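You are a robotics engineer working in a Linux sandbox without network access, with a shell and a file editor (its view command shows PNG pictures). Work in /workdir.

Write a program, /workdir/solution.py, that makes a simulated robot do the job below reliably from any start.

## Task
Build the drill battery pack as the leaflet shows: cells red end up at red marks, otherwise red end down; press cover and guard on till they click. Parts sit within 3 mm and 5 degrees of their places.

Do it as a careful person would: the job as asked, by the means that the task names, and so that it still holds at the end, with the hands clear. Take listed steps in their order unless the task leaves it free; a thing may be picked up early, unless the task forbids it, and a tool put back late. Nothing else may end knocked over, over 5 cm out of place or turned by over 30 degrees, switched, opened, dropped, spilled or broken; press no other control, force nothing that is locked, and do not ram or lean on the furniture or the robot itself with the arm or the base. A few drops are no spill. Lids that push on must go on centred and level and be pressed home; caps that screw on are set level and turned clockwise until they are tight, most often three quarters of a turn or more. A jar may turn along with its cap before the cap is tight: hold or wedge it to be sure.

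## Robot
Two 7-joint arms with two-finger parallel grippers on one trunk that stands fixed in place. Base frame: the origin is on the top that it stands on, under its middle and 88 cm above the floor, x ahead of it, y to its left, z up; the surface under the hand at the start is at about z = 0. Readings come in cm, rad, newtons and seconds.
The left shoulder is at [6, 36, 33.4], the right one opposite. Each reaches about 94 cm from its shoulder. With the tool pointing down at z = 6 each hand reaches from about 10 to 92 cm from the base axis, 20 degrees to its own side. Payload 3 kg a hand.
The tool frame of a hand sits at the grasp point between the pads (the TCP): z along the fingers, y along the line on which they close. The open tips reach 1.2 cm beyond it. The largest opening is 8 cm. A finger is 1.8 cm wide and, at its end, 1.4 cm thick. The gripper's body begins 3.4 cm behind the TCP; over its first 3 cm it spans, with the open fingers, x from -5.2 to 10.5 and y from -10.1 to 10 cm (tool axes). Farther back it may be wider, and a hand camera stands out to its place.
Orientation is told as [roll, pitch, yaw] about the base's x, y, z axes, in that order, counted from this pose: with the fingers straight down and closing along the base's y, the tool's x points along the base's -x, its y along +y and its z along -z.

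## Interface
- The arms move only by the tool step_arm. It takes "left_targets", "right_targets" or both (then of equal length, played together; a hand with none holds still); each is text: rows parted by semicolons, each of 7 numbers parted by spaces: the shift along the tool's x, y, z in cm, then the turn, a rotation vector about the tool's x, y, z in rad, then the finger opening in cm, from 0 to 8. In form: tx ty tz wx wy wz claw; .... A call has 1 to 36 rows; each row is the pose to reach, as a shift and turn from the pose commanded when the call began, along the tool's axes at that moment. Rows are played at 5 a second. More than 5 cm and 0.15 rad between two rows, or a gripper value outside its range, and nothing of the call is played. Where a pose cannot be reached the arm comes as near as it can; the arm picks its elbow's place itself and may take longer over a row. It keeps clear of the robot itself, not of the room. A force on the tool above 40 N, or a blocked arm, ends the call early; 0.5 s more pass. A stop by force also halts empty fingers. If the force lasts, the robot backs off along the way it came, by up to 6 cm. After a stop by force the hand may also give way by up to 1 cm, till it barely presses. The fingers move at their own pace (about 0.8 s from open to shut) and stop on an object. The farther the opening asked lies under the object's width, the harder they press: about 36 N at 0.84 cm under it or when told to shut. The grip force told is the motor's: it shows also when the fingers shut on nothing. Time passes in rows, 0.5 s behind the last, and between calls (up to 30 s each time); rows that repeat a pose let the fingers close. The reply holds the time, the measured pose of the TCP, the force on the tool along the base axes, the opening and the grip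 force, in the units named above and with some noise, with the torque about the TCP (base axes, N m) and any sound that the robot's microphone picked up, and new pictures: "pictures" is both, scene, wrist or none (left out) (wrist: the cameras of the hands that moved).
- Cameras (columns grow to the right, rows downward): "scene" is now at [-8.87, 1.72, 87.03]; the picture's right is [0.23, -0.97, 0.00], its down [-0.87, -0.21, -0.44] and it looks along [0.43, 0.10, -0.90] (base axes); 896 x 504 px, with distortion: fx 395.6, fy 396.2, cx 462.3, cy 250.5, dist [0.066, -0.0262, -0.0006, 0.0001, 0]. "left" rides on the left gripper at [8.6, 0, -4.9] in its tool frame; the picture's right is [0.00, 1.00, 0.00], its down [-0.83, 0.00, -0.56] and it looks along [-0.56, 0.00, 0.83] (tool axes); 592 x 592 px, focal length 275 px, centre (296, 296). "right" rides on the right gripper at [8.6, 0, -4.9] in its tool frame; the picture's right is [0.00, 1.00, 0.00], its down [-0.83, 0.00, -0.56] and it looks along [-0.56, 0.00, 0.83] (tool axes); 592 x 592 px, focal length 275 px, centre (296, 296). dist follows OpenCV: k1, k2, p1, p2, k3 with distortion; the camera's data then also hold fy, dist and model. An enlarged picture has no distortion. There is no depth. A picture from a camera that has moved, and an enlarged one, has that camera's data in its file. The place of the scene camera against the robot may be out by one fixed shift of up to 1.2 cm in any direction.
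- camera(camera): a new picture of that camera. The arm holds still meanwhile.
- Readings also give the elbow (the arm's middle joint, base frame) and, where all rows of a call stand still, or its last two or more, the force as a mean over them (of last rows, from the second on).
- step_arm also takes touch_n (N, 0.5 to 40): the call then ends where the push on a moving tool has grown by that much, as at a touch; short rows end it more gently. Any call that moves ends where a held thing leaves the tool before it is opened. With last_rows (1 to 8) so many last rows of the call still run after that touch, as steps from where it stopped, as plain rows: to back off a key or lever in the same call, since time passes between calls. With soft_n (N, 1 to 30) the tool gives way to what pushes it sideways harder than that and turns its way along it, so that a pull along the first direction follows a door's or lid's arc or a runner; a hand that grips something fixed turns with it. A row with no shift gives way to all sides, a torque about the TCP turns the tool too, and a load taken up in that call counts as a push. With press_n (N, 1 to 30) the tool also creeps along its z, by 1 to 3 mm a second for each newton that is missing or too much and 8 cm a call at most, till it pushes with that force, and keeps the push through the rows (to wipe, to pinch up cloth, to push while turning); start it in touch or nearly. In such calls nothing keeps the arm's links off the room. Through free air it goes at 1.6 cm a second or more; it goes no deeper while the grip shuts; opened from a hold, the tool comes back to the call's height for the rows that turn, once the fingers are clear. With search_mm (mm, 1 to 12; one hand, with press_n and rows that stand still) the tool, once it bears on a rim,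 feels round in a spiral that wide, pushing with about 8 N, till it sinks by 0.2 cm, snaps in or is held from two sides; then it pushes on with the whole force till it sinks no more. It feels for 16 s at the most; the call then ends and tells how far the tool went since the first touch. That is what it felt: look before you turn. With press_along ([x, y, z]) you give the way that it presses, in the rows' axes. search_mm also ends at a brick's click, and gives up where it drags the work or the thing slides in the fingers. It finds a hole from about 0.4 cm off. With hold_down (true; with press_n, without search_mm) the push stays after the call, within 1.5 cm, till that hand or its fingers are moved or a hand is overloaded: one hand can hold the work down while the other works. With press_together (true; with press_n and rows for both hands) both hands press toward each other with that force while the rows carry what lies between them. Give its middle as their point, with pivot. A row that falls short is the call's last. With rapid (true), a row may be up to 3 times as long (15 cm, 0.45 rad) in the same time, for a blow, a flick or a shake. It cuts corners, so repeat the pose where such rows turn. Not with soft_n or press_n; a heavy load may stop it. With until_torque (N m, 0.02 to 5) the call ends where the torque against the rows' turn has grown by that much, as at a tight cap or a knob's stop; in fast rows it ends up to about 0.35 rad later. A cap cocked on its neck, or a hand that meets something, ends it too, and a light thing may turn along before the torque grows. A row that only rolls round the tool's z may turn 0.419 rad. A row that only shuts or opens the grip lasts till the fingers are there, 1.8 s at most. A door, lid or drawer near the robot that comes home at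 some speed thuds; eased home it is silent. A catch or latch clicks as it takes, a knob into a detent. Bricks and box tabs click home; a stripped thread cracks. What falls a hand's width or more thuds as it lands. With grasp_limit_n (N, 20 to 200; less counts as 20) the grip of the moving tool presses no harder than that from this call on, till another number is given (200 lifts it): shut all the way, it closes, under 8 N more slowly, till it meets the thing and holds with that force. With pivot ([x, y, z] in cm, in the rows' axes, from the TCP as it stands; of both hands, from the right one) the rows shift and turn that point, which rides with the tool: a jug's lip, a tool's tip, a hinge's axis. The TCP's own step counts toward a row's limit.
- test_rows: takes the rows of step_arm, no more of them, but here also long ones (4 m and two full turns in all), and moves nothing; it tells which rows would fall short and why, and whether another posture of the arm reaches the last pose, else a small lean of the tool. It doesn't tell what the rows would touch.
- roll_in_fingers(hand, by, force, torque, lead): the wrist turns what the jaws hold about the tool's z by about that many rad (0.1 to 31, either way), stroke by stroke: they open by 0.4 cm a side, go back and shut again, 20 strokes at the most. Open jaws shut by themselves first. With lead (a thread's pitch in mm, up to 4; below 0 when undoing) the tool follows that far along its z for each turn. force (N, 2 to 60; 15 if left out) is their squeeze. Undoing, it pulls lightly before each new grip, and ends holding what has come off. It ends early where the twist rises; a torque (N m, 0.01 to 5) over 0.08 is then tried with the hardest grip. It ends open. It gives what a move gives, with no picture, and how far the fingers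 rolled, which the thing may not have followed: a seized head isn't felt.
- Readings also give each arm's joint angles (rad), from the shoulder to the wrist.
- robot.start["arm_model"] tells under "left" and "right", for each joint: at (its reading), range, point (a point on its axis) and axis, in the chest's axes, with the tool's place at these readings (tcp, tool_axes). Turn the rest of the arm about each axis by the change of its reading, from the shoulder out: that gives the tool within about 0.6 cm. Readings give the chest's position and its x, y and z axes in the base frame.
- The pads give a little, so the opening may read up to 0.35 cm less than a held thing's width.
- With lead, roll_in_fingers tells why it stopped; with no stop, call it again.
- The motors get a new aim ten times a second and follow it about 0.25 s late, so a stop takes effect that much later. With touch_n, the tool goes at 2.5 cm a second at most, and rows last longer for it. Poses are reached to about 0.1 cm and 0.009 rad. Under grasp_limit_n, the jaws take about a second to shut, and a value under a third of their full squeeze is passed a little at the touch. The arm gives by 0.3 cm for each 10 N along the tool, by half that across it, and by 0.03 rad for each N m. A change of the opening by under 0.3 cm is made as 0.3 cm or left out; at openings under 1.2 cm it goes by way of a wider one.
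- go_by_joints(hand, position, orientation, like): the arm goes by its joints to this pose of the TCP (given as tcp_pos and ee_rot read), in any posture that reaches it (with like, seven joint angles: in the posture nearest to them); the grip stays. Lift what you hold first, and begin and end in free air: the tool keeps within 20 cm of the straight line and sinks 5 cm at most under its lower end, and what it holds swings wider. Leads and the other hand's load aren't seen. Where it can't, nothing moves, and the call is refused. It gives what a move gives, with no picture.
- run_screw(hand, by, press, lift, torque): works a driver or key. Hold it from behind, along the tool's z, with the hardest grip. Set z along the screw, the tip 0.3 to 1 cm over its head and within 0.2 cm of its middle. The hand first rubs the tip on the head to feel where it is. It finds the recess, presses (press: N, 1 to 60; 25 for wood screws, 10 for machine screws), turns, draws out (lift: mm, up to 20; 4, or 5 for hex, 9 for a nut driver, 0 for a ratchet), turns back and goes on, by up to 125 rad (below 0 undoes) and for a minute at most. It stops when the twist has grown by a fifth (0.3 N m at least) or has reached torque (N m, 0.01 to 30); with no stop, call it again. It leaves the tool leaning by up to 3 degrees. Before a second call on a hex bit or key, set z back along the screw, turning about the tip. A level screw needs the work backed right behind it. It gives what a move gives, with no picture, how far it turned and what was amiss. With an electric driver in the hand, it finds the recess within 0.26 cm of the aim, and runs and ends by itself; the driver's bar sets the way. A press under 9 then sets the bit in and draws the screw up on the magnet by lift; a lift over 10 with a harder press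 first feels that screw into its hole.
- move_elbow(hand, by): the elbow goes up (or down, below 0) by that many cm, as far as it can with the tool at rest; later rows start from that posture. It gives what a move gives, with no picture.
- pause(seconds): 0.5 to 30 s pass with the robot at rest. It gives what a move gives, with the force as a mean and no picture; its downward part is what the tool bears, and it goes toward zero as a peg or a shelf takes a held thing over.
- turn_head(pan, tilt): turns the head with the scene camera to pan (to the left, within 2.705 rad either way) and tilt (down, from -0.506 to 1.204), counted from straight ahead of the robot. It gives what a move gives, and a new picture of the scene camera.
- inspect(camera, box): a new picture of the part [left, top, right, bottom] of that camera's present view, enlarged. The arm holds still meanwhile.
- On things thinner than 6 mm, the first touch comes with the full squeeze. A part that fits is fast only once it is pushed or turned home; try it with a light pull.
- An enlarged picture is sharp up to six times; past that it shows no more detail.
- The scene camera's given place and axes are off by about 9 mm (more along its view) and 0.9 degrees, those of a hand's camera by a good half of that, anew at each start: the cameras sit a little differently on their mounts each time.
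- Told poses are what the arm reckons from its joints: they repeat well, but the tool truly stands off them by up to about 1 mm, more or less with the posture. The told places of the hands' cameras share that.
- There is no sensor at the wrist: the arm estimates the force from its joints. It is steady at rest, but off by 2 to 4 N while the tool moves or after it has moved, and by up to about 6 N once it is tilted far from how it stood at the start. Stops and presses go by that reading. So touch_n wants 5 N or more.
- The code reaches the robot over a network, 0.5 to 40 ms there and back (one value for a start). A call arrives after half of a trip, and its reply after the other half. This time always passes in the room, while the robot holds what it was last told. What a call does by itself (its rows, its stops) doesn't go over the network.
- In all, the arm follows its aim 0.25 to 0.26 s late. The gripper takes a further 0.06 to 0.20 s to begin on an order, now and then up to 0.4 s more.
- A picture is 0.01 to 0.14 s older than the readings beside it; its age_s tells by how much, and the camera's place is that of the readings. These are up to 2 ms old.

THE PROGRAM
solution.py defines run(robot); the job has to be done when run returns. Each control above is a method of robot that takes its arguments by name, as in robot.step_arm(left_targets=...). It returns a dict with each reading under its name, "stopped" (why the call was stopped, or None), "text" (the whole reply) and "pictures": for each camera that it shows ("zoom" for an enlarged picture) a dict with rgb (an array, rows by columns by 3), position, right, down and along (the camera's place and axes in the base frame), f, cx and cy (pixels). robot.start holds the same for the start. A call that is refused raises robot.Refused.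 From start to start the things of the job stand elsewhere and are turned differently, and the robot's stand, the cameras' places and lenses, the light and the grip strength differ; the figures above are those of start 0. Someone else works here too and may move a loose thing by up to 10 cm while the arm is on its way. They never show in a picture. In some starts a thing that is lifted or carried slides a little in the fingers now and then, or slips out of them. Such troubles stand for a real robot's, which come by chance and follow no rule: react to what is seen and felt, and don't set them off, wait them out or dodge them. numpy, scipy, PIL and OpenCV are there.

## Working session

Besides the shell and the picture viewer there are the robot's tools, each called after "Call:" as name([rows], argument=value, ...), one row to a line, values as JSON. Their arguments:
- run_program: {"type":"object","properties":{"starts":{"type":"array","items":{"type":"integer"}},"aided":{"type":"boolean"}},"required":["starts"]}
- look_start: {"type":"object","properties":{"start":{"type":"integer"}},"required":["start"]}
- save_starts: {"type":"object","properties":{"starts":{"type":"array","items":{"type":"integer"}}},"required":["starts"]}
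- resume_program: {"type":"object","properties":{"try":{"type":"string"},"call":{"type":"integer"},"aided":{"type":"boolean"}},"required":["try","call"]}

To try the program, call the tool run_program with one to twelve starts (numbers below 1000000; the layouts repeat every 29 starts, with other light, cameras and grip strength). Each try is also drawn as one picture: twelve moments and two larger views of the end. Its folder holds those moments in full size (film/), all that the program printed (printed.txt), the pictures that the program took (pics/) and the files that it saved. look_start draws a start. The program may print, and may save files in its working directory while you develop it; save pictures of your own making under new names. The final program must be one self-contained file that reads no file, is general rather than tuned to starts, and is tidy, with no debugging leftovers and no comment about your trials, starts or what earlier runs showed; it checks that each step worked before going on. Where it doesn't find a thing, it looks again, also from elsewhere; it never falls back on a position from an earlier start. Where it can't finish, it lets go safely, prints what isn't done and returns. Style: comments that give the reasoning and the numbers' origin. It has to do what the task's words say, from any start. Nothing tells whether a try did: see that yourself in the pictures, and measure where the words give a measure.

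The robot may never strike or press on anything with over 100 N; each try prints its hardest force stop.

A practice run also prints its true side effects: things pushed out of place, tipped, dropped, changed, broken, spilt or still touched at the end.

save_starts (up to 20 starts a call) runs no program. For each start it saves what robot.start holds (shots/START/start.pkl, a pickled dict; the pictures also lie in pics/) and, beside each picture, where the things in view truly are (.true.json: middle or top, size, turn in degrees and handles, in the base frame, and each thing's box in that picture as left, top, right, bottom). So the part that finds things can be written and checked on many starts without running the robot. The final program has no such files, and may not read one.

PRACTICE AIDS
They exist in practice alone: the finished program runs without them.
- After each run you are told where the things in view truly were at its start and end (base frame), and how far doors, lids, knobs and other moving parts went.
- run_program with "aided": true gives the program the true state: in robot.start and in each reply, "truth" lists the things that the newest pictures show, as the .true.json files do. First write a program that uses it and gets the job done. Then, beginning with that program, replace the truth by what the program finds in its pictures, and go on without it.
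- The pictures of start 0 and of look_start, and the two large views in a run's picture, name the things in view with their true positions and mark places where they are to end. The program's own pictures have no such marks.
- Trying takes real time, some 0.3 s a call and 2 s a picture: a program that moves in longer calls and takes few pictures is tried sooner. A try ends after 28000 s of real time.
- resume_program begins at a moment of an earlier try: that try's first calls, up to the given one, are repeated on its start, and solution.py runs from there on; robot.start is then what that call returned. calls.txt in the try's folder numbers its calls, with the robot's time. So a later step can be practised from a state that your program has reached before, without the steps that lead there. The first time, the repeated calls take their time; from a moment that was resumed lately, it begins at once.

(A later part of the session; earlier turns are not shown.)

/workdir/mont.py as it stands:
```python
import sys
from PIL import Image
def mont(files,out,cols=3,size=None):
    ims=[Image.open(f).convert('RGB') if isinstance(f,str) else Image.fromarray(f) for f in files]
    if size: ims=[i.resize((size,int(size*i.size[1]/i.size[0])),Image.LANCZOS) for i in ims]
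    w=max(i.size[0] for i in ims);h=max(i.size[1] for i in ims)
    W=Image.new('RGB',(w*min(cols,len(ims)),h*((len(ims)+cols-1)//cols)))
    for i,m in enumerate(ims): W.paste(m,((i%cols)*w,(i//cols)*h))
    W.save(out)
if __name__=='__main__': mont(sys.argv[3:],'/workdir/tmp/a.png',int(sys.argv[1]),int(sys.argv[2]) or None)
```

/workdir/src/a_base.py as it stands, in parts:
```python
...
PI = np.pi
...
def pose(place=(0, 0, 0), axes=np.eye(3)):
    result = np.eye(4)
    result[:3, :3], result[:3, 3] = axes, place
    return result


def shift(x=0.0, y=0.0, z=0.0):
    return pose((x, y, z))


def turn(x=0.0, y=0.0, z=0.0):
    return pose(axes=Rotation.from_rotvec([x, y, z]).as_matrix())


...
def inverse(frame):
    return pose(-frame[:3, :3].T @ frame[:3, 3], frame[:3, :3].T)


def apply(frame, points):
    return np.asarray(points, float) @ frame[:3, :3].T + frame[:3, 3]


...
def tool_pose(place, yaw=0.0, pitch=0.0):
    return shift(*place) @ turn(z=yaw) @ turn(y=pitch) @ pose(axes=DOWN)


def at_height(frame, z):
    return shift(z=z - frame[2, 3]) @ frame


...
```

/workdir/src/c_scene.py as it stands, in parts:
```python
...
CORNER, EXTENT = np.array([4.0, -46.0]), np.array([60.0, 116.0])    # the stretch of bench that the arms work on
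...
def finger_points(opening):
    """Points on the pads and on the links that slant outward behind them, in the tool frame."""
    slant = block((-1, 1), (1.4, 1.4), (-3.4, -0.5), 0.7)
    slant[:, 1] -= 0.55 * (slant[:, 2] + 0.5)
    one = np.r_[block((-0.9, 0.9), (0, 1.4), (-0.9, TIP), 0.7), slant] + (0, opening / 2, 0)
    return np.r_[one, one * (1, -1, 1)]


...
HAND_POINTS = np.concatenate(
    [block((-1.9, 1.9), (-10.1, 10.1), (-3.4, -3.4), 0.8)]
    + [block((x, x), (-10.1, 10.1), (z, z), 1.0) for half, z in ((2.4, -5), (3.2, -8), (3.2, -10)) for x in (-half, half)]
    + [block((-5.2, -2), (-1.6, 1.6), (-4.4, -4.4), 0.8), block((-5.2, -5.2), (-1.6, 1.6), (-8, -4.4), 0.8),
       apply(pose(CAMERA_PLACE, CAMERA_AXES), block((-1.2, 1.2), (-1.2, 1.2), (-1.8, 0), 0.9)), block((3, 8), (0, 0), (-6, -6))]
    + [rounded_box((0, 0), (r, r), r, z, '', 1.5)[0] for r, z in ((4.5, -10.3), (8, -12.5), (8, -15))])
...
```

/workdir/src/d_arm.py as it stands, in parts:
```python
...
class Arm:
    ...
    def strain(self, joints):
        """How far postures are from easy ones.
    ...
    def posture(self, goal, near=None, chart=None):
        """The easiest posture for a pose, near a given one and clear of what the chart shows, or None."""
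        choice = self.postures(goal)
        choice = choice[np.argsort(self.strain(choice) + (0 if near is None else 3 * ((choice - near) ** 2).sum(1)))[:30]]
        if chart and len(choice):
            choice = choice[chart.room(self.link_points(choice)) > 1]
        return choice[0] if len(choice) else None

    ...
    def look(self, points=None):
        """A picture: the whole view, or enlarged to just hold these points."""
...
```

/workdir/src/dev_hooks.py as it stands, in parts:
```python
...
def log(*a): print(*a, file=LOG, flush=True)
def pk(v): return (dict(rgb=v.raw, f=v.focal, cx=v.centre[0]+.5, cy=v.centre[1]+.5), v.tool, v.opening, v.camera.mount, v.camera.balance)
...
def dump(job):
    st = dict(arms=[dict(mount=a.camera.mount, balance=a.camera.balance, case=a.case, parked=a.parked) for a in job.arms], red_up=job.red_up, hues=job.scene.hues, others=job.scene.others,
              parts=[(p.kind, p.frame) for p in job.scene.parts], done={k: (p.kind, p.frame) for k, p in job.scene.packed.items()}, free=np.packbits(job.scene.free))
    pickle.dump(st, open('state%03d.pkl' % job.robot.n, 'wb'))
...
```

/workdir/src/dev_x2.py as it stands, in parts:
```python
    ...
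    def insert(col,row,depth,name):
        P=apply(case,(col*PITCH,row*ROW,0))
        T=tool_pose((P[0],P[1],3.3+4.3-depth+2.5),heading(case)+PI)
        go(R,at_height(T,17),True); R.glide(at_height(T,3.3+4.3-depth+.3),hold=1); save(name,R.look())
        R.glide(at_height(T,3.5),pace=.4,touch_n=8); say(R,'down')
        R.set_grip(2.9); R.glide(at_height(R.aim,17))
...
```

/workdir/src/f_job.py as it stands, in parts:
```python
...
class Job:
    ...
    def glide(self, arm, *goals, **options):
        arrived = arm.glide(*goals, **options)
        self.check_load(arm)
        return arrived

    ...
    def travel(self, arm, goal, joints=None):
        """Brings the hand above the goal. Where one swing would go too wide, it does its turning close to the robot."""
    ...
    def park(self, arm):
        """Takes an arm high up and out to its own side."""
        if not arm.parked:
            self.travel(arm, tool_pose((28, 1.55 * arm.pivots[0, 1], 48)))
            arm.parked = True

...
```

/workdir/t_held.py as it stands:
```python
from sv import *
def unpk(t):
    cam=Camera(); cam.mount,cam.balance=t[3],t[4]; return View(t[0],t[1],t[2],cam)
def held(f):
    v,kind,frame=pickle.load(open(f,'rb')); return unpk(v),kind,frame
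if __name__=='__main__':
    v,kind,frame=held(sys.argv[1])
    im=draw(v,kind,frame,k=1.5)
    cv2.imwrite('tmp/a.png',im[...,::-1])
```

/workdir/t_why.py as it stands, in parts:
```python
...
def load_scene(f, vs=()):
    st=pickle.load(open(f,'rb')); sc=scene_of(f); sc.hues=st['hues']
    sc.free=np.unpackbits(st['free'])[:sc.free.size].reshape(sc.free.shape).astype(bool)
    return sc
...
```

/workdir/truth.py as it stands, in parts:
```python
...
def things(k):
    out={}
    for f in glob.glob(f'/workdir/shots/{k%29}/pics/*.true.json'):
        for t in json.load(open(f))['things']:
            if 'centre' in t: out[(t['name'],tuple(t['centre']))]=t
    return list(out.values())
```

```bash
cd /workdir && python mont.py 2 592 runs/029_start148/pics/323_right.png runs/029_start148/pics/342_left.png; cp tmp/a.png tmp/b.png; grep -A28 'route 2.3 guard' runs/029_start158/log.txt | cut -c1-230; ls runs/029_start158/held* runs/029_start167/held* runs/029_start165/held*; grep -n 'def draw' -A22 sv.py
```

```text
 route 2.3 guard [46.9 39.5 -0.1] [-0.01 -0.    1.  ] l c1.0 tilt0.26 yaw-0 gap 1.4 -> l c1.1 tilt0.25 yaw180
  #290 554.3 go_b r [ 34.01 -16.29  38.02] o3.98 F [0.7, 1.4, -1.4] q [ 0.8 -0.7 -0.2  2.6 -0.1  1.2  0.7]  
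  #291 557.6 go_b r [ 28.   -55.85  48.04] o3.98 F [0.4, 0.6, -0.5] q [-0.7 -0.8  0.   2.4  0.   1.6 -0.7]  
  #292 560.0 go_b l [46.88 39.57 21.98] o3.17 F [-0.4, 0.7, -1.3] q [-0.1 -0.3 -0.   2.8  0.   0.4 -0.1]  
  #293 561.7 step l [46.87 39.52  7.57] o4.76 F [-0.7, 0.2, -1.1] q [-0.3  0.2  0.3  2.8  0.5 -0.1 -0.5]  
  #294 camera
  refit 0.92 [-0.101 -0.005  0.016] [-0.     0.    -0.007]
  #296 565.1 step l [46.75 39.51  1.58] o4.76 F [-1.5, 0.8, 0.1] q [-0.4  0.5  0.3  2.7  0.5 -0.3 -0.5] {'touch_n': 8} 
  #297 566.5 step l [46.75 39.51  1.58] o3.33 F [-1.4, 1.0, 0.2] q [-0.4  0.5  0.3  2.7  0.5 -0.3 -0.5]  
  #298 569.3 step l [46.8  39.49 40.04] o3.33 F [0.1, 1.8, -1.8] q [-0.1 -0.6  0.   2.6  0.   1.  -0.1]  
  #299 573.1 go_b l [27.81 10.38 39.96] o3.33 F [-0.1, -0.3, -0.1] q [ 0.8 -0.6 -0.   2.4  0.2  1.5 -2.4]  
  #300 575.8 step l [27.77 10.39 14.02] o3.33 F [0.8, 1.2, -1.5] q [ 0.8 -0.2 -0.   2.8  0.3  0.7 -2.6]  
  #301 inspect
  held 0.83 (6) [0.178 0.203 0.378] [-0.112  0.309 -0.127]
  #302 577.2 step l [28.39 10.45 14.35] o3.33 F [0.1, -1.7, -0.1] q [ 0.8  0.  -0.1  2.6  0.3  1.1 -2.8]  
  #303 inspect
  held 0.47 (83) [0. 0. 0.] [0. 0. 0.]
 TROUBLE the guard cannot be made out in the left hand
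 ASIDE
  #304 578.5 step l [28.36 10.42 16.  ] o3.33 F [0.7, -2.2, -0.6] q [ 0.8 -0.  -0.1  2.6  0.3  1.1 -2.7]  
  #305 580.2 go_b l [26.78 -8.57 16.01] o3.33 F [0.1, -1.0, -0.3] q [ 1.   0.3  0.   2.1  0.4  1.2 -2.5]  
  #306 581.5 step l [26.83 -8.52  7.85] o3.33 F [-0.8, 0.6, 0.9] q [ 1.   0.5  0.   2.1  0.4  1.  -2.6]  
  #307 inspect
  held 0.63 (83) [-1.215  0.282 -0.217] [ 0.054 -0.078 -0.021]
 TROUBLE the left hand has no room to set the guard down
 ASIDE
 TROUBLE the left hand has no room to set the guard down
 ASIDE
 TROUBLE the left hand has no room to set the guard down
runs/029_start158/held253.pkl
runs/029_start158/held268.pkl
runs/029_start158/held283.pkl
runs/029_start158/held301.pkl
runs/029_start158/held303.pkl
runs/029_start158/held307.pkl
runs/029_start165/held302.pkl
runs/029_start165/held318.pkl
runs/029_start165/held335.pkl
runs/029_start165/held337.pkl
runs/029_start165/held339.pkl
runs/029_start165/held344.pkl
runs/029_start165/held349.pkl
runs/029_start165/held354.pkl
runs/029_start165/held358.pkl
runs/029_start167/held210.pkl
runs/029_start167/held215.pkl
17:def draw(v,kind,frame,k=2,col=(0,255,255),im=None):
18-    if im is None: im=cv2.resize(v.raw,None,fx=k,fy=k,interpolation=cv2.INTER_CUBIC)
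19-    for p,_,_ in outline_of(kind,apply(inverse(frame),v.frame[:3,3]),v.focal):
20-        for u in (v.project(apply(frame,p))+.5)*k:
21-            if abs(u).max()<1e4: cv2.circle(im,(int(u[0]),int(u[1])),1,col,-1)
22-    return im
23-
24-def saved(run,name,mount=None):
25-    pic,tool,op,m=pickle.load(open(f'/workdir/runs/{run}/{name}.pkl','rb'))
26-    cam=Camera(); cam.mount=m if mount is None else mount
27-    return View(pic,tool,op,cam)
```

View /workdir/tmp/b.png

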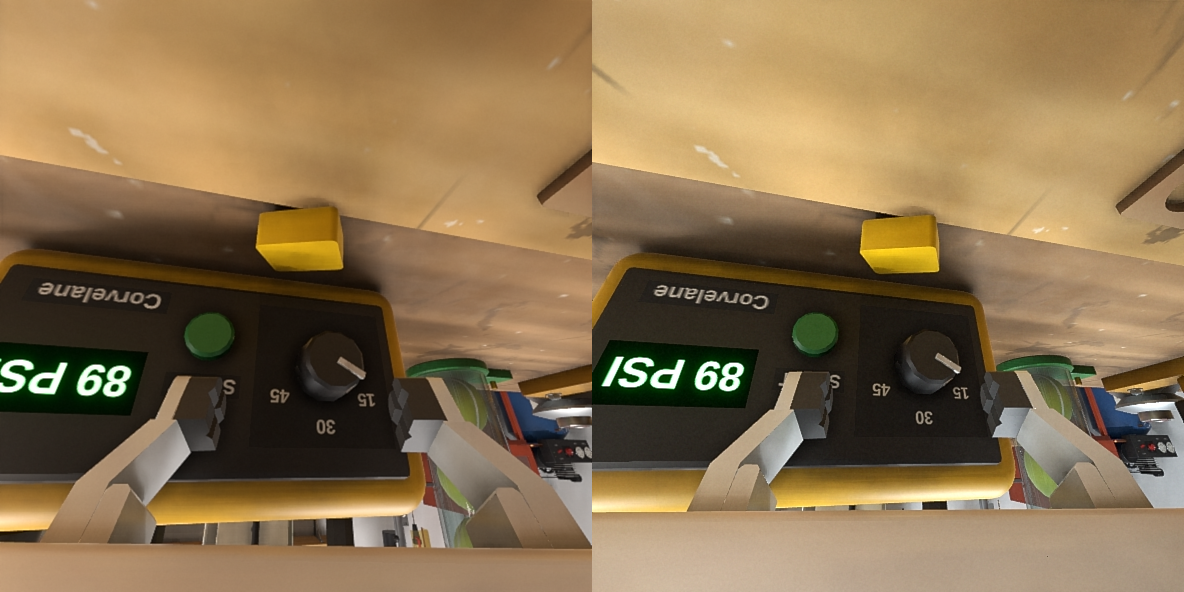

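```bash
cd /workdir && cat truth.py | head -30; cat t_meet.py | head -40; python - <<'E'
from truth import *
for k in (3,20,0):
    for t in things(k):
        if t['name'] not in ('pack cell',): print(k,{a:(np.round(b,2).tolist() if isinstance(b,(list,float)) and a!='handles' else b) for a,b in t.items() if a not in('box',)})
E
```

```text
import json,glob,numpy as np
def things(k):
    out={}
    for f in glob.glob(f'/workdir/shots/{k%29}/pics/*.true.json'):
        for t in json.load(open(f))['things']:
            if 'centre' in t: out[(t['name'],tuple(t['centre']))]=t
    return list(out.values())
from sv import *
class Rb: pass
def arms_for(k):
    r=Rb(); r.start=pickle.load(open(f'shots/{k%29}/start.pkl','rb')); return Arm(r,'right'),Arm(r,'left')
def scene_of(f):
    st=pickle.load(open(f,'rb')); sc=Scene(st['arms'][0]['case']); sc.others=st['others']; sc.parts=[Part(*p) for p in st['parts']]; sc.packed={k:Part(*p) for k,p in st['done'].items()}; return sc
if __name__=='__main__':
  R,L=arms_for(17); sc=scene_of('runs/016_start17/state039.pkl')
  print(L.low,L.high,R.low,R.high)
  L.hold=cell_hold(False); L.aim=tool_pose((41.8,43.5,4.7),np.radians(-106))
  hub=tool_pose((34,16.2,38)); q0=L.posture(hub)
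  for g,t in meetings(L,R,Chart(sc))[:8]:
    path=np.linspace(q0,g.joints,20); T=L.forward(path)[0]
    print('%.1f %.1f'%(g.cost,t.cost),g.joints.round(1),t.joints.round(1),'x',g.tool[:3,0].round(1),'z',g.tool[:3,2].round(1),'minz %.1f'%T[:,2,3].min(),Rotation.from_matrix(g.tool[:3,:3]@DOWN).as_euler('xyz').round(2))
3 {'name': 'link plate', 'centre': [22.8, -16.3, 3.2], 'size': [15.4, 6.8, 4.5], 'yaw': 88.0, 'tilt': 0, 'foot_top_z': [0.9, 5.4]}
3 {'name': 'pack cover', 'centre': [37.9, -6.1, 4.5], 'size': [17.1, 8.3, 7.2], 'yaw': 83.0, 'tilt': 0, 'foot_top_z': [0.9, 8.1]}
3 {'name': 'contact guard', 'centre': [44.5, 13.7, 1.3], 'size': [3.4, 3.0, 1.5], 'yaw': -65.0, 'tilt': 15, 'foot_top_z': [0.0, 2.5]}
3 {'name': 'tire inflator air chuck', 'centre': [54.0, 2.0, 14.3], 'size': [2.5, 2.5, 3.6], 'yaw': -90.0, 'tilt': 0, 'foot_top_z': [12.5, 16.1]}
3 {'name': 'tire inflator plug', 'centre': [69.7, 15.0, 20.0], 'size': [2.8, 3.2, 3.4], 'yaw': -90.0, 'tilt': 90, 'foot_top_z': [18.4, 21.6]}
3 {'name': 'ball pressurizer cap', 'centre': [65.0, 37.0, 22.8], 'size': [8.6, 8.6, 1.8], 'yaw': 90.0, 'tilt': 0, 'foot_top_z': [21.9, 23.7]}
20 {'name': 'link plate', 'centre': [21.6, -9.7, 3.2], 'size': [15.4, 6.8, 4.5], 'yaw': -34.0, 'tilt': 0, 'foot_top_z': [0.9, 5.4]}
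20 {'name': 'pack cover', 'centre': [37.4, -9.2, 4.5], 'size': [17.1, 8.3, 7.2], 'yaw': -90.0, 'tilt': 0, 'foot_top_z': [0.9, 8.1]}
20 {'name': 'contact guard', 'centre': [44.4, 14.9, 1.3], 'size': [3.4, 3.0, 1.5], 'yaw': -33.0, 'tilt': 15, 'foot_top_z': [0.0, 2.6]}
20 {'name': 'tire inflator air chuck', 'centre': [54.0, 2.0, 14.3], 'size': [2.5, 2.5, 3.6], 'yaw': -90.0, 'tilt': 0, 'foot_top_z': [12.5, 16.1]}
20 {'name': 'tire inflator', 'centre': [53.8, 10.0, 8.2], 'size': [22.0, 11.3, 16.3], 'yaw': -90.0, 'tilt': 0, 'foot_top_z': [0.0, 16.3], 'handles': [[54.0, 13.0, 15.5]]}
20 {'name': 'tire inflator start button', 'centre': [47.9, 10.0, 4.8], 'handles': [[47.5, 10.0, 4.8]], 'moves': 'slides', 'axis': [1.0, 0.0, 0.0], 'now': -0.0, 'shut_open': [0.0, 0.4]}
0 {'name': 'link plate', 'centre': [18.1, -5.4, 3.0], 'size': [15.4, 6.8, 4.5], 'yaw': -19.0, 'tilt': 5, 'foot_top_z': [0.0, 5.9]}
0 {'name': 'pack cover', 'centre': [39.8, -9.2, 4.5], 'size': [17.1, 8.3, 7.2], 'yaw': -94.0, 'tilt': 0, 'foot_top_z': [0.9, 8.1]}
0 {'name': 'contact guard', 'centre': [41.7, 4.6, 1.7], 'size': [3.4, 3.0, 1.5], 'yaw': 141.0, 'tilt': 0, 'foot_top_z': [0.9, 2.4]}
0 {'name': 'tire inflator air chuck', 'centre': [54.0, 2.0, 14.3], 'size': [2.5, 2.5, 3.6], 'yaw': -90.0, 'tilt': 0, 'foot_top_z': [12.5, 16.1]}
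0 {'name': 'tire inflator plug', 'centre': [69.7, 15.0, 20.0], 'size': [2.8, 3.2, 3.4], 'yaw': -90.0, 'tilt': 90, 'foot_top_z': [18.4, 21.6]}
0 {'name': 'tire inflator', 'centre': [53.8, 10.0, 8.2], 'size': [22.0, 11.3, 16.3], 'yaw': -90.0, 'tilt': 0, 'foot_top_z': [0.0, 16.3], 'handles': [[54.0, 13.0, 15.5]]}
```

```bash
cd /workdir && cat > tmp/hm.py <<'E'
import sys; sys.path.insert(0,'/workdir')
from t_why import *
sc=load_scene('runs/029_start148/state275.pkl')
tool=tool_pose((44.61,13.67,5.49),np.radians(13),-0.45)
print(tool[:3,:3].round(2))
P=apply(tool,np.r_[HAND_POINTS,finger_points(6.0)])
for y in np.arange(8,22.1,1.0):
    i=((np.c_[np.arange(45,51.1,0.3),np.full(21,y)]-CORNER)/sc.GRAIN+.5).astype(int)
    print('%4.1f'%y,' '.join('%4.1f'%v for v in sc.others[i[:,0],i[:,1]]))
print('    ',' '.join('%4.1f'%v for v in np.arange(45,51.1,0.3)))
print(P[P[:,0]>45.6].round(1)[::2].tolist())
E
python tmp/hm.py
```

```text
[[-0.88 -0.22  0.42]
 [-0.2   0.97  0.1 ]
 [-0.43  0.   -0.9 ]]
 8.0  0.0  0.0  0.0  0.0  0.0  0.0  0.0  0.0  0.0  0.0  0.0 33.0 33.0 33.0 33.0 33.0 33.0 33.0 33.0 33.0 33.0
 9.0  0.0  0.0  0.0  0.0  0.0  0.0  0.0  0.0  5.5  5.5 33.0 33.0 33.0 33.0 33.0 33.0 33.0 33.0 18.0 18.0 18.0
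10.0  0.0  0.0  0.0  0.0  0.0  0.0  0.0  0.0  6.2  6.2  6.2 33.0 33.0 33.0 33.0 33.0 33.0 33.0 33.0 33.0 33.0
11.0  0.0  0.0  0.0  0.0  0.0  0.0  0.0  0.0  5.8  5.8  5.8 33.0 33.0 33.0 33.0 33.0 33.0 33.0 33.0 33.0 33.0
12.0  0.0  0.0  0.0  0.0  0.0  0.0  0.0  0.0  0.0  0.0  0.0 33.0 33.0 33.0 33.0 33.0 33.0 33.0 33.0 33.0 33.0
13.0  0.0  0.0  0.0  0.0  0.0  0.0  0.0  0.0  0.0  0.0  0.0 33.0 33.0 33.0 33.0 33.0 33.0 33.0 33.0 33.0 33.0
14.0  0.0  0.0  0.0  0.0  0.0  0.0  0.0  0.0  0.0  0.0  0.0 33.0 33.0 33.0 33.0 33.0 33.0 33.0 33.0 33.0 33.0
15.0  0.0  0.0  0.0  0.0  7.5  7.5  7.5  7.5  7.5  7.5  7.5 33.0 33.0 33.0 33.0 33.0 33.0 33.0 33.0 33.0 33.0
16.0  0.0  0.0  0.0  0.0  7.5  7.5  7.5  7.5  7.5  7.5  7.5 18.0 18.0 18.0 18.0 18.0 18.0 18.0 18.0 18.0 33.0
17.0  0.0  0.0  0.0  0.0  0.0  0.0  0.0  0.0  0.0  0.0  0.0 16.0 17.0 17.0 17.0 17.0 17.0 17.0 17.0 17.0 17.0
18.0  0.0  0.0  0.0  0.0  0.0  0.0  0.0  0.0  0.0  0.0  0.0 13.0 15.0 15.0 15.0 15.0 15.0 15.0 15.0 15.0 15.0
19.0  0.0  0.0  0.0  0.0  0.0  0.0  0.0  0.0  0.0  0.0  0.0  0.0 14.0 14.0 14.0 14.0 14.0 14.0 14.0 14.0 14.0
20.0  0.0  0.0  0.0  0.0  0.0  0.0  0.0  0.0  0.0  0.0  0.0  0.0 12.0 12.0 13.0 13.0 13.0 13.0 13.0 13.0 13.0
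21.0  0.0  0.0  0.0  0.0  0.0  0.0  0.0  0.0  0.0  0.0  0.0  0.0  0.0  0.0 11.0 11.0 12.0 12.0 12.0 12.0 12.0
22.0  0.0  0.0  0.0  0.0  0.0  0.0  0.0  0.0  0.0  0.0  0.0  0.0  0.0  0.0  0.0  0.0  0.0  0.0  0.0  0.0  0.0
     45.0 45.3 45.6 45.9 46.2 46.5 46.8 47.1 47.4 47.7 48.0 48.3 48.6 48.9 49.2 49.5 49.8 50.1 50.4 50.7 51.0
[[47.1, 3.9, 9.4], [46.8, 5.4, 9.4], [46.4, 6.9, 9.4], [46.1, 8.4, 9.4], [45.7, 9.9, 9.4], [46.3, 4.5, 9.0], [45.9, 6.0, 9.0], [45.8, 3.6, 8.7], [46.7, 4.8, 11.0], [46.2, 6.6, 11.0], [45.8, 8.5, 11.0], [46.1, 4.6, 14.1], [45.6, 6.5, 14.1], [47.5, 13.5, 11.7], [47.1, 15.1, 11.7], [47.0, 12.6, 11.4], [46.6, 14.1, 11.4], [46.2, 15.7, 11.4], [46.1, 13.2, 11.0], [45.7, 14.7, 11.0], [46.4, 12.5, 14.3], [47.1, 12.6, 13.0], [47.7, 12.7, 11.7], [46.3, 13.2, 14.3], [46.9, 13.4, 13.0], [47.5, 13.5, 11.7], [46.1, 14.0, 14.3], [46.7, 14.2, 13.0], [47.3, 14.3, 11.7], [45.9, 14.8, 14.3], [46.5, 14.9, 13.0], [47.1, 15.1, 11.7], [46.0, 15.6, 13.7], [46.6, 15.8, 12.4], [46.0, 15.3, 20.2], [46.5, 12.8, 20.2], [46.4, 10.4, 19.8], [45.7, 10.8, 6.7], [46.1, 10.9, 5.7], [46.6, 11.0, 4.8], [46.1, 10.2, 6.2], [46.5, 10.3, 5.3], [46.0, 9.5, 6.7], [46.5, 9.6, 5.7], [46.9, 9.7, 4.8], [45.8, 10.9, 5.0], [45.8, 10.1, 5.5], [46.2, 10.2, 4.5], [45.9, 9.5, 5.5], [46.4, 9.6, 4.5], [45.6, 9.4, 4.8], [45.7, 8.4, 7.9], [46.1, 9.2, 6.9], [45.7, 9.4, 6.1]]
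```

```bash
cd /workdir && cat src/dev_x7.py; cat build.sh; grep -E 'route|SHOVE' runs/029_start171/log.txt | cut -c1-170 | tail -9; grep -A14 'route 6.9 cell' runs/029_start165/log.txt | cut -c1-200
```

```text
def _run(robot):
    job = Job(robot); R, L = job.arms; out = []
    me = next(i for i, k in enumerate((3, 4, 16, 21)) if np.allclose(pickle.load(open('/workdir/shots/%d/start.pkl' % k, 'rb'))['right_tcp_pos'], robot.start['right_tcp_pos'], atol=0.02))
    job.survey(0); job.park(R); arm = L
    bearing = (-0.5, 0.15)[me % 2]; twisted = me >= 2
    for kind in ('pitch+', 'roll', 'pitch-'):
        yaw = bearing + {'pitch+': 0, 'pitch-': -PI, 'roll': -PI / 2}[kind]
        for r0 in (15, 18, 21, 24, 27, 30):
            row = []
            for t in ((0, .25, .45, .65, .75) if not twisted else (-.2, 0, .25, .45)):
                p = np.array([6 + r0 * np.cos(bearing), 36 + r0 * np.sin(bearing), 2.4]); b = bearing
                tool = shift(*p) @ turn(z=b) @ turn(y=t) @ turn(z=-b) @ tool_pose((0, 0, 0), yaw)
                Q = arm.postures(tool); Q = Q[(abs(Q[:, 4]) > 1.6) == twisted] if len(Q) else Q
                if not len(Q) or arm.strain(Q).min() > 7 or kind == 'pitch-' and t > .5: row.append('-'); continue
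                q = Q[arm.strain(Q).argmin()]
                try: job.travel(arm, shift(z=6) @ tool, q)
                except Trouble as e: row.append('T'); out.append((twisted, bearing, kind, r0, t, tool, q, arm.joints, arm.tool, 'T')); continue
                txt = robot.r.test_rows(**arm.text([at_height(tool, 8.4), tool, at_height(tool, 16)]))['text']
                out.append((twisted, bearing, kind, r0, t, tool, q, arm.joints, arm.tool, txt))
                row.append(('.' if 'fall short' not in txt else 'O' if 'other arm' in txt else 'B' if 'body' in txt else txt.split('joint ')[1][0] if 'joint ' in txt else '?') + '%.0f/%.0f' % (arm.strain(q[None])[0], arm.tool[2, 3]))
            log('ROW', twisted, bearing, kind, r0, ' '.join('%-6s' % x for x in row))
            pickle.dump(out, open('reach.pkl', 'wb'))
#!/bin/bash
# build.sh [dev files...] ; no argument = final
cd /workdir; cat src/[a-f]_*.py "$@" > solution.py; python -c "import ast;ast.parse(open('solution.py').read())"; wc -l solution.py
 route 18.7 cell [45.3 15.3  1.2] [ 1.    0.06 -0.  ] r c7.7 tilt0.40 yaw4 gap 8 -> l c0.0 tilt0.00 yaw-90
 route 4.2 cell [35.  -1.   3.1] [0. 0. 1.] l c0.1 tilt0.00 yaw135 gap 1.4 -> r c1.6 tilt0.00 yaw90
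 route 6.4 cell [32.5 37.   3.1] [-0.  0. -1.] l c1.2 tilt0.45 yaw-45 gap 1.4 -> r c1.9 tilt0.00 yaw90
 route 11.0 cell [32.4 36.5  2.5] [0.01 1.   0.02] r c4.7 tilt0.02 yaw89 gap 1.4 -> l c2.6 tilt0.00 yaw90
 route 6.6 guard [23.5 26.5  1. ] [0. 0. 1.] r c2.8 tilt0.25 yaw146 gap 2.6 -> r c0.6 tilt0.25 yaw-90
 route 1.9 plate [21.9 -6.7  0.9] [0. 0. 1.] r c1.8 tilt0.00 yaw-63 gap 1.4 -> r c0.1 tilt0.00 yaw0
 route 2.4 plate [22.  -6.7  0.9] [ 0. -0.  1.] l c1.8 tilt0.25 yaw-152 gap 1.4 -> l c0.3 tilt0.25 yaw-90
 route 1.8 cover [ 37.4 -17.1   0.9] [ 0. -0.  1.] r c0.9 tilt0.00 yaw101 gap 1.4 -> r c0.9 tilt0.00 yaw-90
 route 1.4 guard [36.5  0.6  0.9] [-0. -0.  1.] r c0.7 tilt0.00 yaw-90 gap 1.4 -> r c0.7 tilt0.00 yaw-180
 route 6.9 cell [46.2 23.9  1.1] [ 1. -0. -0.] r c1.7 tilt0.32 yaw-0 gap 1.4 -> l c2.5 tilt0.00 yaw90
  #232 422.3 go_b l [27.95 55.83 48.05] o2.76 F [-2.3, -1.2, 1.2] q [-0.7 -0.8  0.   2.4  0.   1.6 -0.7]  
  #233 424.3 go_b r [ 33.98 -16.15  37.98] o3.62 F [0.3, 0.0, -0.7] q [-0.3 -0.9  0.7  2.5  0.5  1.4  0.1]  
  #234 425.1 step r [ 33.95 -16.17  40.04] o3.62 F [0.1, 0.1, -0.3] q [-0.3 -0.9  0.7  2.5  0.5  1.5  0.1]  
  #235 428.1 go_b r [44.79 23.97 40.04] o3.62 F [0.5, -0.2, 0.9] q [ 1.2  0.4 -0.2  1.4 -0.2  1.2  1.1]  
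  #236 431.0 step r [44.74 23.88  7.66] o3.62 F [0.6, 0.3, 1.1] q [ 1.2  0.8 -0.2  1.6 -0.3  0.6  1.3]  
  #237 camera
  refit 0.84 [-0.082 -0.009  0.024] [-0.004  0.001 -0.   ]
  #239 434.4 step r [44.67 23.79  1.71] o3.62 F [1.2, 0.9, 1.6] q [ 1.2  0.9 -0.2  1.6 -0.3  0.5  1.3] {'touch_n': 8} 
  #240 435.5 step r [44.67 23.79  1.7 ] o2.12 F [1.1, 0.7, 1.6] q [ 1.2  0.9 -0.2  1.6 -0.3  0.5  1.3]  
  #241 437.9 step r [44.61 23.87 30.07] o2.12 F [0.9, 0.5, 0.1] q [ 1.2  0.5 -0.1  1.6 -0.3  1.   1.2]  
  #242 441.4 go_b r [33.95 -1.48 32.56] o2.12 F [0.3, -0.1, -0.4] q [ 0.9 -0.4 -0.   2.6  0.3  0.7 -0.9]  
  #243 444.6 go_b l [34.01  8.37 31.97] o2.76 F [2.4, -1.4, 1.0] q [ 0.7 -0.4 -0.4  2.9  1.8  1.2 -2.6]  
  #244 445.3 step r [33.96 -1.46 32.56] o2.12 F [0.3, 0.1, -0.5] q [ 0.9 -0.4 -0.   2.6  0.3  0.7 -0.9]  
  #245 446.2 step l [33.97  6.33 31.98] o3.56 F [3.7, -2.0, 0.9] q [ 0.7 -0.4 -0.4  2.9  1.8  1.2 -2.6]  
```

```bash
cd /workdir && cat > src/dev_x8.py <<'E'
def _run(robot):
    job = Job(robot); R, L = job.arms
    for arm in job.arms:
        if arm.aim[0, 3] > 40: arm.glide(shift(x=38 - arm.aim[0, 3]) @ arm.aim, pace=4)
    job.park(L)
    def ft(arm):
        r = robot.pause(seconds=1.0); return np.array(r[arm.side + '_contact_force']), np.array(r[arm.side + '_torque'])
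    tool = tool_pose((44.61, 13.67, 2.7), np.radians(13), -0.45)
    job.travel(R, at_height(tool, 30)); R.grip = 6.0
    R.glide(at_height(tool, 8.6), hold=1)
    f0, t0 = ft(R)
    ok = R.glide(tool, pace=0.4, touch_n=8)
    log('RESULT', ok, R.tool[:3, 3])
    if not ok:
        R.glide(shift(z=-0.4) @ R.tool, pace=0.1, hold=2)
        f, t = ft(R); log('FT', f - f0, t - t0, R.tool[:3, 3], 'tool', (f - f0) @ R.tool[:3, :3], (t - t0) @ R.tool[:3, :3])
    # look from the side with the left hand
    for spot in (tool_pose((44, 36, 12)) @ turn(x=0) , ):
        pass
    cam = shift(46.5, 34, 13) @ pose(axes=np.array([[-1, 0, 0], [0, 0, -1], [0, -1, 0.]]).T) @ turn(x=-0.15)
    for roll in (PI / 2, -PI / 2, 0, PI):
        goal = cam @ turn(z=roll) @ inverse(L.camera.mount)
        q = L.posture(goal)
        if q is None: log('no posture', roll); continue
        log('goal', roll, goal[:3, 3], goal[:3, 2], L.strain(q[None]))
    goal = tool_pose((42, 34, 16), -PI / 2, -0.6)
    job.travel(L, at_height(goal, 30)); L.glide(goal)
    v = L.look(); v = L.look(apply(R.tool, HAND_POINTS[HAND_POINTS[:, 2] > -9]))
    pickle.dump((pk(v), R.tool, R.opening), open('side.pkl', 'wb'))
    R.glide(at_height(tool, 25))
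E
./build.sh src/dev_hooks.py src/dev_x8.py
```

```text
1852 solution.py
```

Call:
run_program(starts=[148])

```text
start 148: the program ran to its end; ended at 19 s after 12 calls; force stops 0; side effects: none; picture: runs/030_start148/film.png
truly, at the start (base frame, cm): pack cell middle [32.3, 44.8, 3.1], turned -90.0 degrees; pack cell middle [32.3, 39.6, 3.1], turned 90.0 degrees; pack cell middle [32.3, 34.4, 3.1], turned -90.0 degrees; pack cell middle [32.3, 29.2, 3.1], turned -90.0 degrees; pack cell middle [32.3, 24.0, 3.1], turned 90.0 degrees; pack cell middle [38.5, 44.8, 3.1], turned -90.0 degrees; pack cell middle [38.5, 39.6, 3.1], turned -90.0 degrees; pack cell middle [38.5, 34.4, 3.1], turned 90.0 degrees; pack cell middle [38.5, 29.2, 3.1], turned 90.0 degrees; pack cell middle [36.4, 20.0, 3.1], turned -80.0 degrees; link plate middle [22.8, -16.3, 3.2], turned 88.0 degrees; pack cover middle [37.9, -6.1, 4.5], turned 83.0 degrees; contact guard middle [44.5, 13.7, 1.3], turned -65.0 degrees; tire inflator air chuck middle [54.0, 2.0, 14.3], turned -90.0 degrees; tire inflator plug middle [69.7, 15.0, 20.0], turned -90.0 degrees; tire inflator middle [53.8, 10.0, 8.2], turned -90.0 degrees
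truly, at the end (base frame, cm): pack cell middle [32.3, 44.8, 3.1], turned -90.0 degrees; pack cell middle [32.3, 39.6, 3.1], turned 90.0 degrees; pack cell middle [32.3, 34.4, 3.1], turned -90.0 degrees; pack cell middle [32.3, 29.2, 3.1], turned -90.0 degrees; pack cell middle [32.3, 24.0, 3.1], turned 90.0 degrees; pack cell middle [38.5, 44.8, 3.1], turned -90.0 degrees; pack cell middle [38.5, 39.6, 3.1], turned -90.0 degrees; pack cell middle [38.5, 34.4, 3.1], turned 90.0 degrees; pack cell middle [38.5, 29.2, 3.1], turned 90.0 degrees; pack cell middle [36.4, 20.0, 3.1], turned -80.0 degrees; link plate middle [22.8, -16.3, 3.2], turned 88.0 degrees; pack cover middle [37.9, -6.1, 4.5], turned 83.0 degrees; contact guard middle [44.5, 13.7, 1.3], turned -65.0 degrees; tire inflator air chuck middle [54.0, 2.0, 14.3], turned -90.0 degrees; tire inflator pressure dial middle [47.2, 15.5, 6.0], turned to 0.0 degrees (shut 0.0, open 120.0); tire inflator start button middle [47.9, 10.0, 4.8], slid to -0.0 (shut 0.0, open 0.4)
truly, parts that move: tire inflator start button slides from 0 (shut) to 4 (open) mm: -0 at the start, -0 to -0 on the way, -0 at the end; tire inflator pressure dial turns from 0 (shut) to 120 (open) degrees: 0 at the start, 0 to 0 on the way, 0 at the end
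```

```bash
cd /workdir && cut -c1-300 runs/030_start148/log.txt; ls runs/030_start148/pics; python mont.py 2 592 runs/030_start148/pics/*_left.png runs/030_start148/pics/*zoom.png
```

```text
  #1 1.6 step r [38.01  5.79 30.99] o7.99 F [0.4, 0.9, 1.1] q [ 0.7 -0.   0.2  2.2  0.   1.   0.9]  
  #2 2.5 step l [37.95 47.02 34.54] o7.99 F [-0.4, 0.7, -0.5] q [-0.3 -0.7 -0.   2.7 -0.   1.2 -0.3]  
  #3 4.0 go_b l [27.95 55.78 48.04] o7.99 F [-0.3, 0.4, -0.6] q [-0.7 -0.8  0.   2.4  0.   1.6 -0.7]  
  #4 5.4 go_b r [44.59 13.72 29.99] o7.99 F [-0.4, 0.1, -0.2] q [ 1.   0.1 -0.1  2.1 -0.5  0.6  1.1]  
  #5 7.7 step r [44.61 13.66  8.62] o5.99 F [-0.3, -0.1, 0.2] q [ 1.1  0.6 -0.2  2.1 -0.8  0.2  1.4]  
  #6 pause
  #7 12.8 step r [44.61 13.69  2.68] o5.99 F [0.0, 0.1, 0.6] q [ 1.2  0.7 -0.3  2.  -0.8  0.1  1.5] {'touch_n': 8} 
RESULT True [44.61 13.69  2.68]
goal 1.5707963267948966 [50.852 25.21  11.672] [-0.563 -0.817 -0.124] [0.115]
goal -1.5707963267948966 [42.148 25.21  11.672] [ 0.563 -0.817 -0.124] [1.262]
goal 0 [46.5   25.86   7.368] [ 0.    -0.901  0.433] [0.273]
goal 3.141592653589793 [46.5   24.56  15.975] [-0.    -0.733 -0.68 ] [0.233]
  #8 15.3 go_b l [42.   33.97 29.99] o7.99 F [-0.8, 0.9, 1.1] q [-0.2 -0.5 -0.1  2.7  0.6  1.2 -2.1]  
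  #9 16.9 step l [42.   33.97 15.99] o7.99 F [-1.1, -1.2, -0.3] q [-0.1 -0.1 -0.1  2.8  0.8  0.8 -2.4]  
  #10 camera
  #11 inspect
  #12 19.1 step r [44.63 13.66 25.08] o5.99 F [0.0, 1.5, 0.4] q [ 1.   0.2 -0.1  2.1 -0.6  0.5  1.2]  
END cpu 1
000_left.json
000_left.png
000_right.json
000_right.png
000_scene.json
000_scene.png
012_left.json
012_left.png
013_zoom.json
013_zoom.png
```

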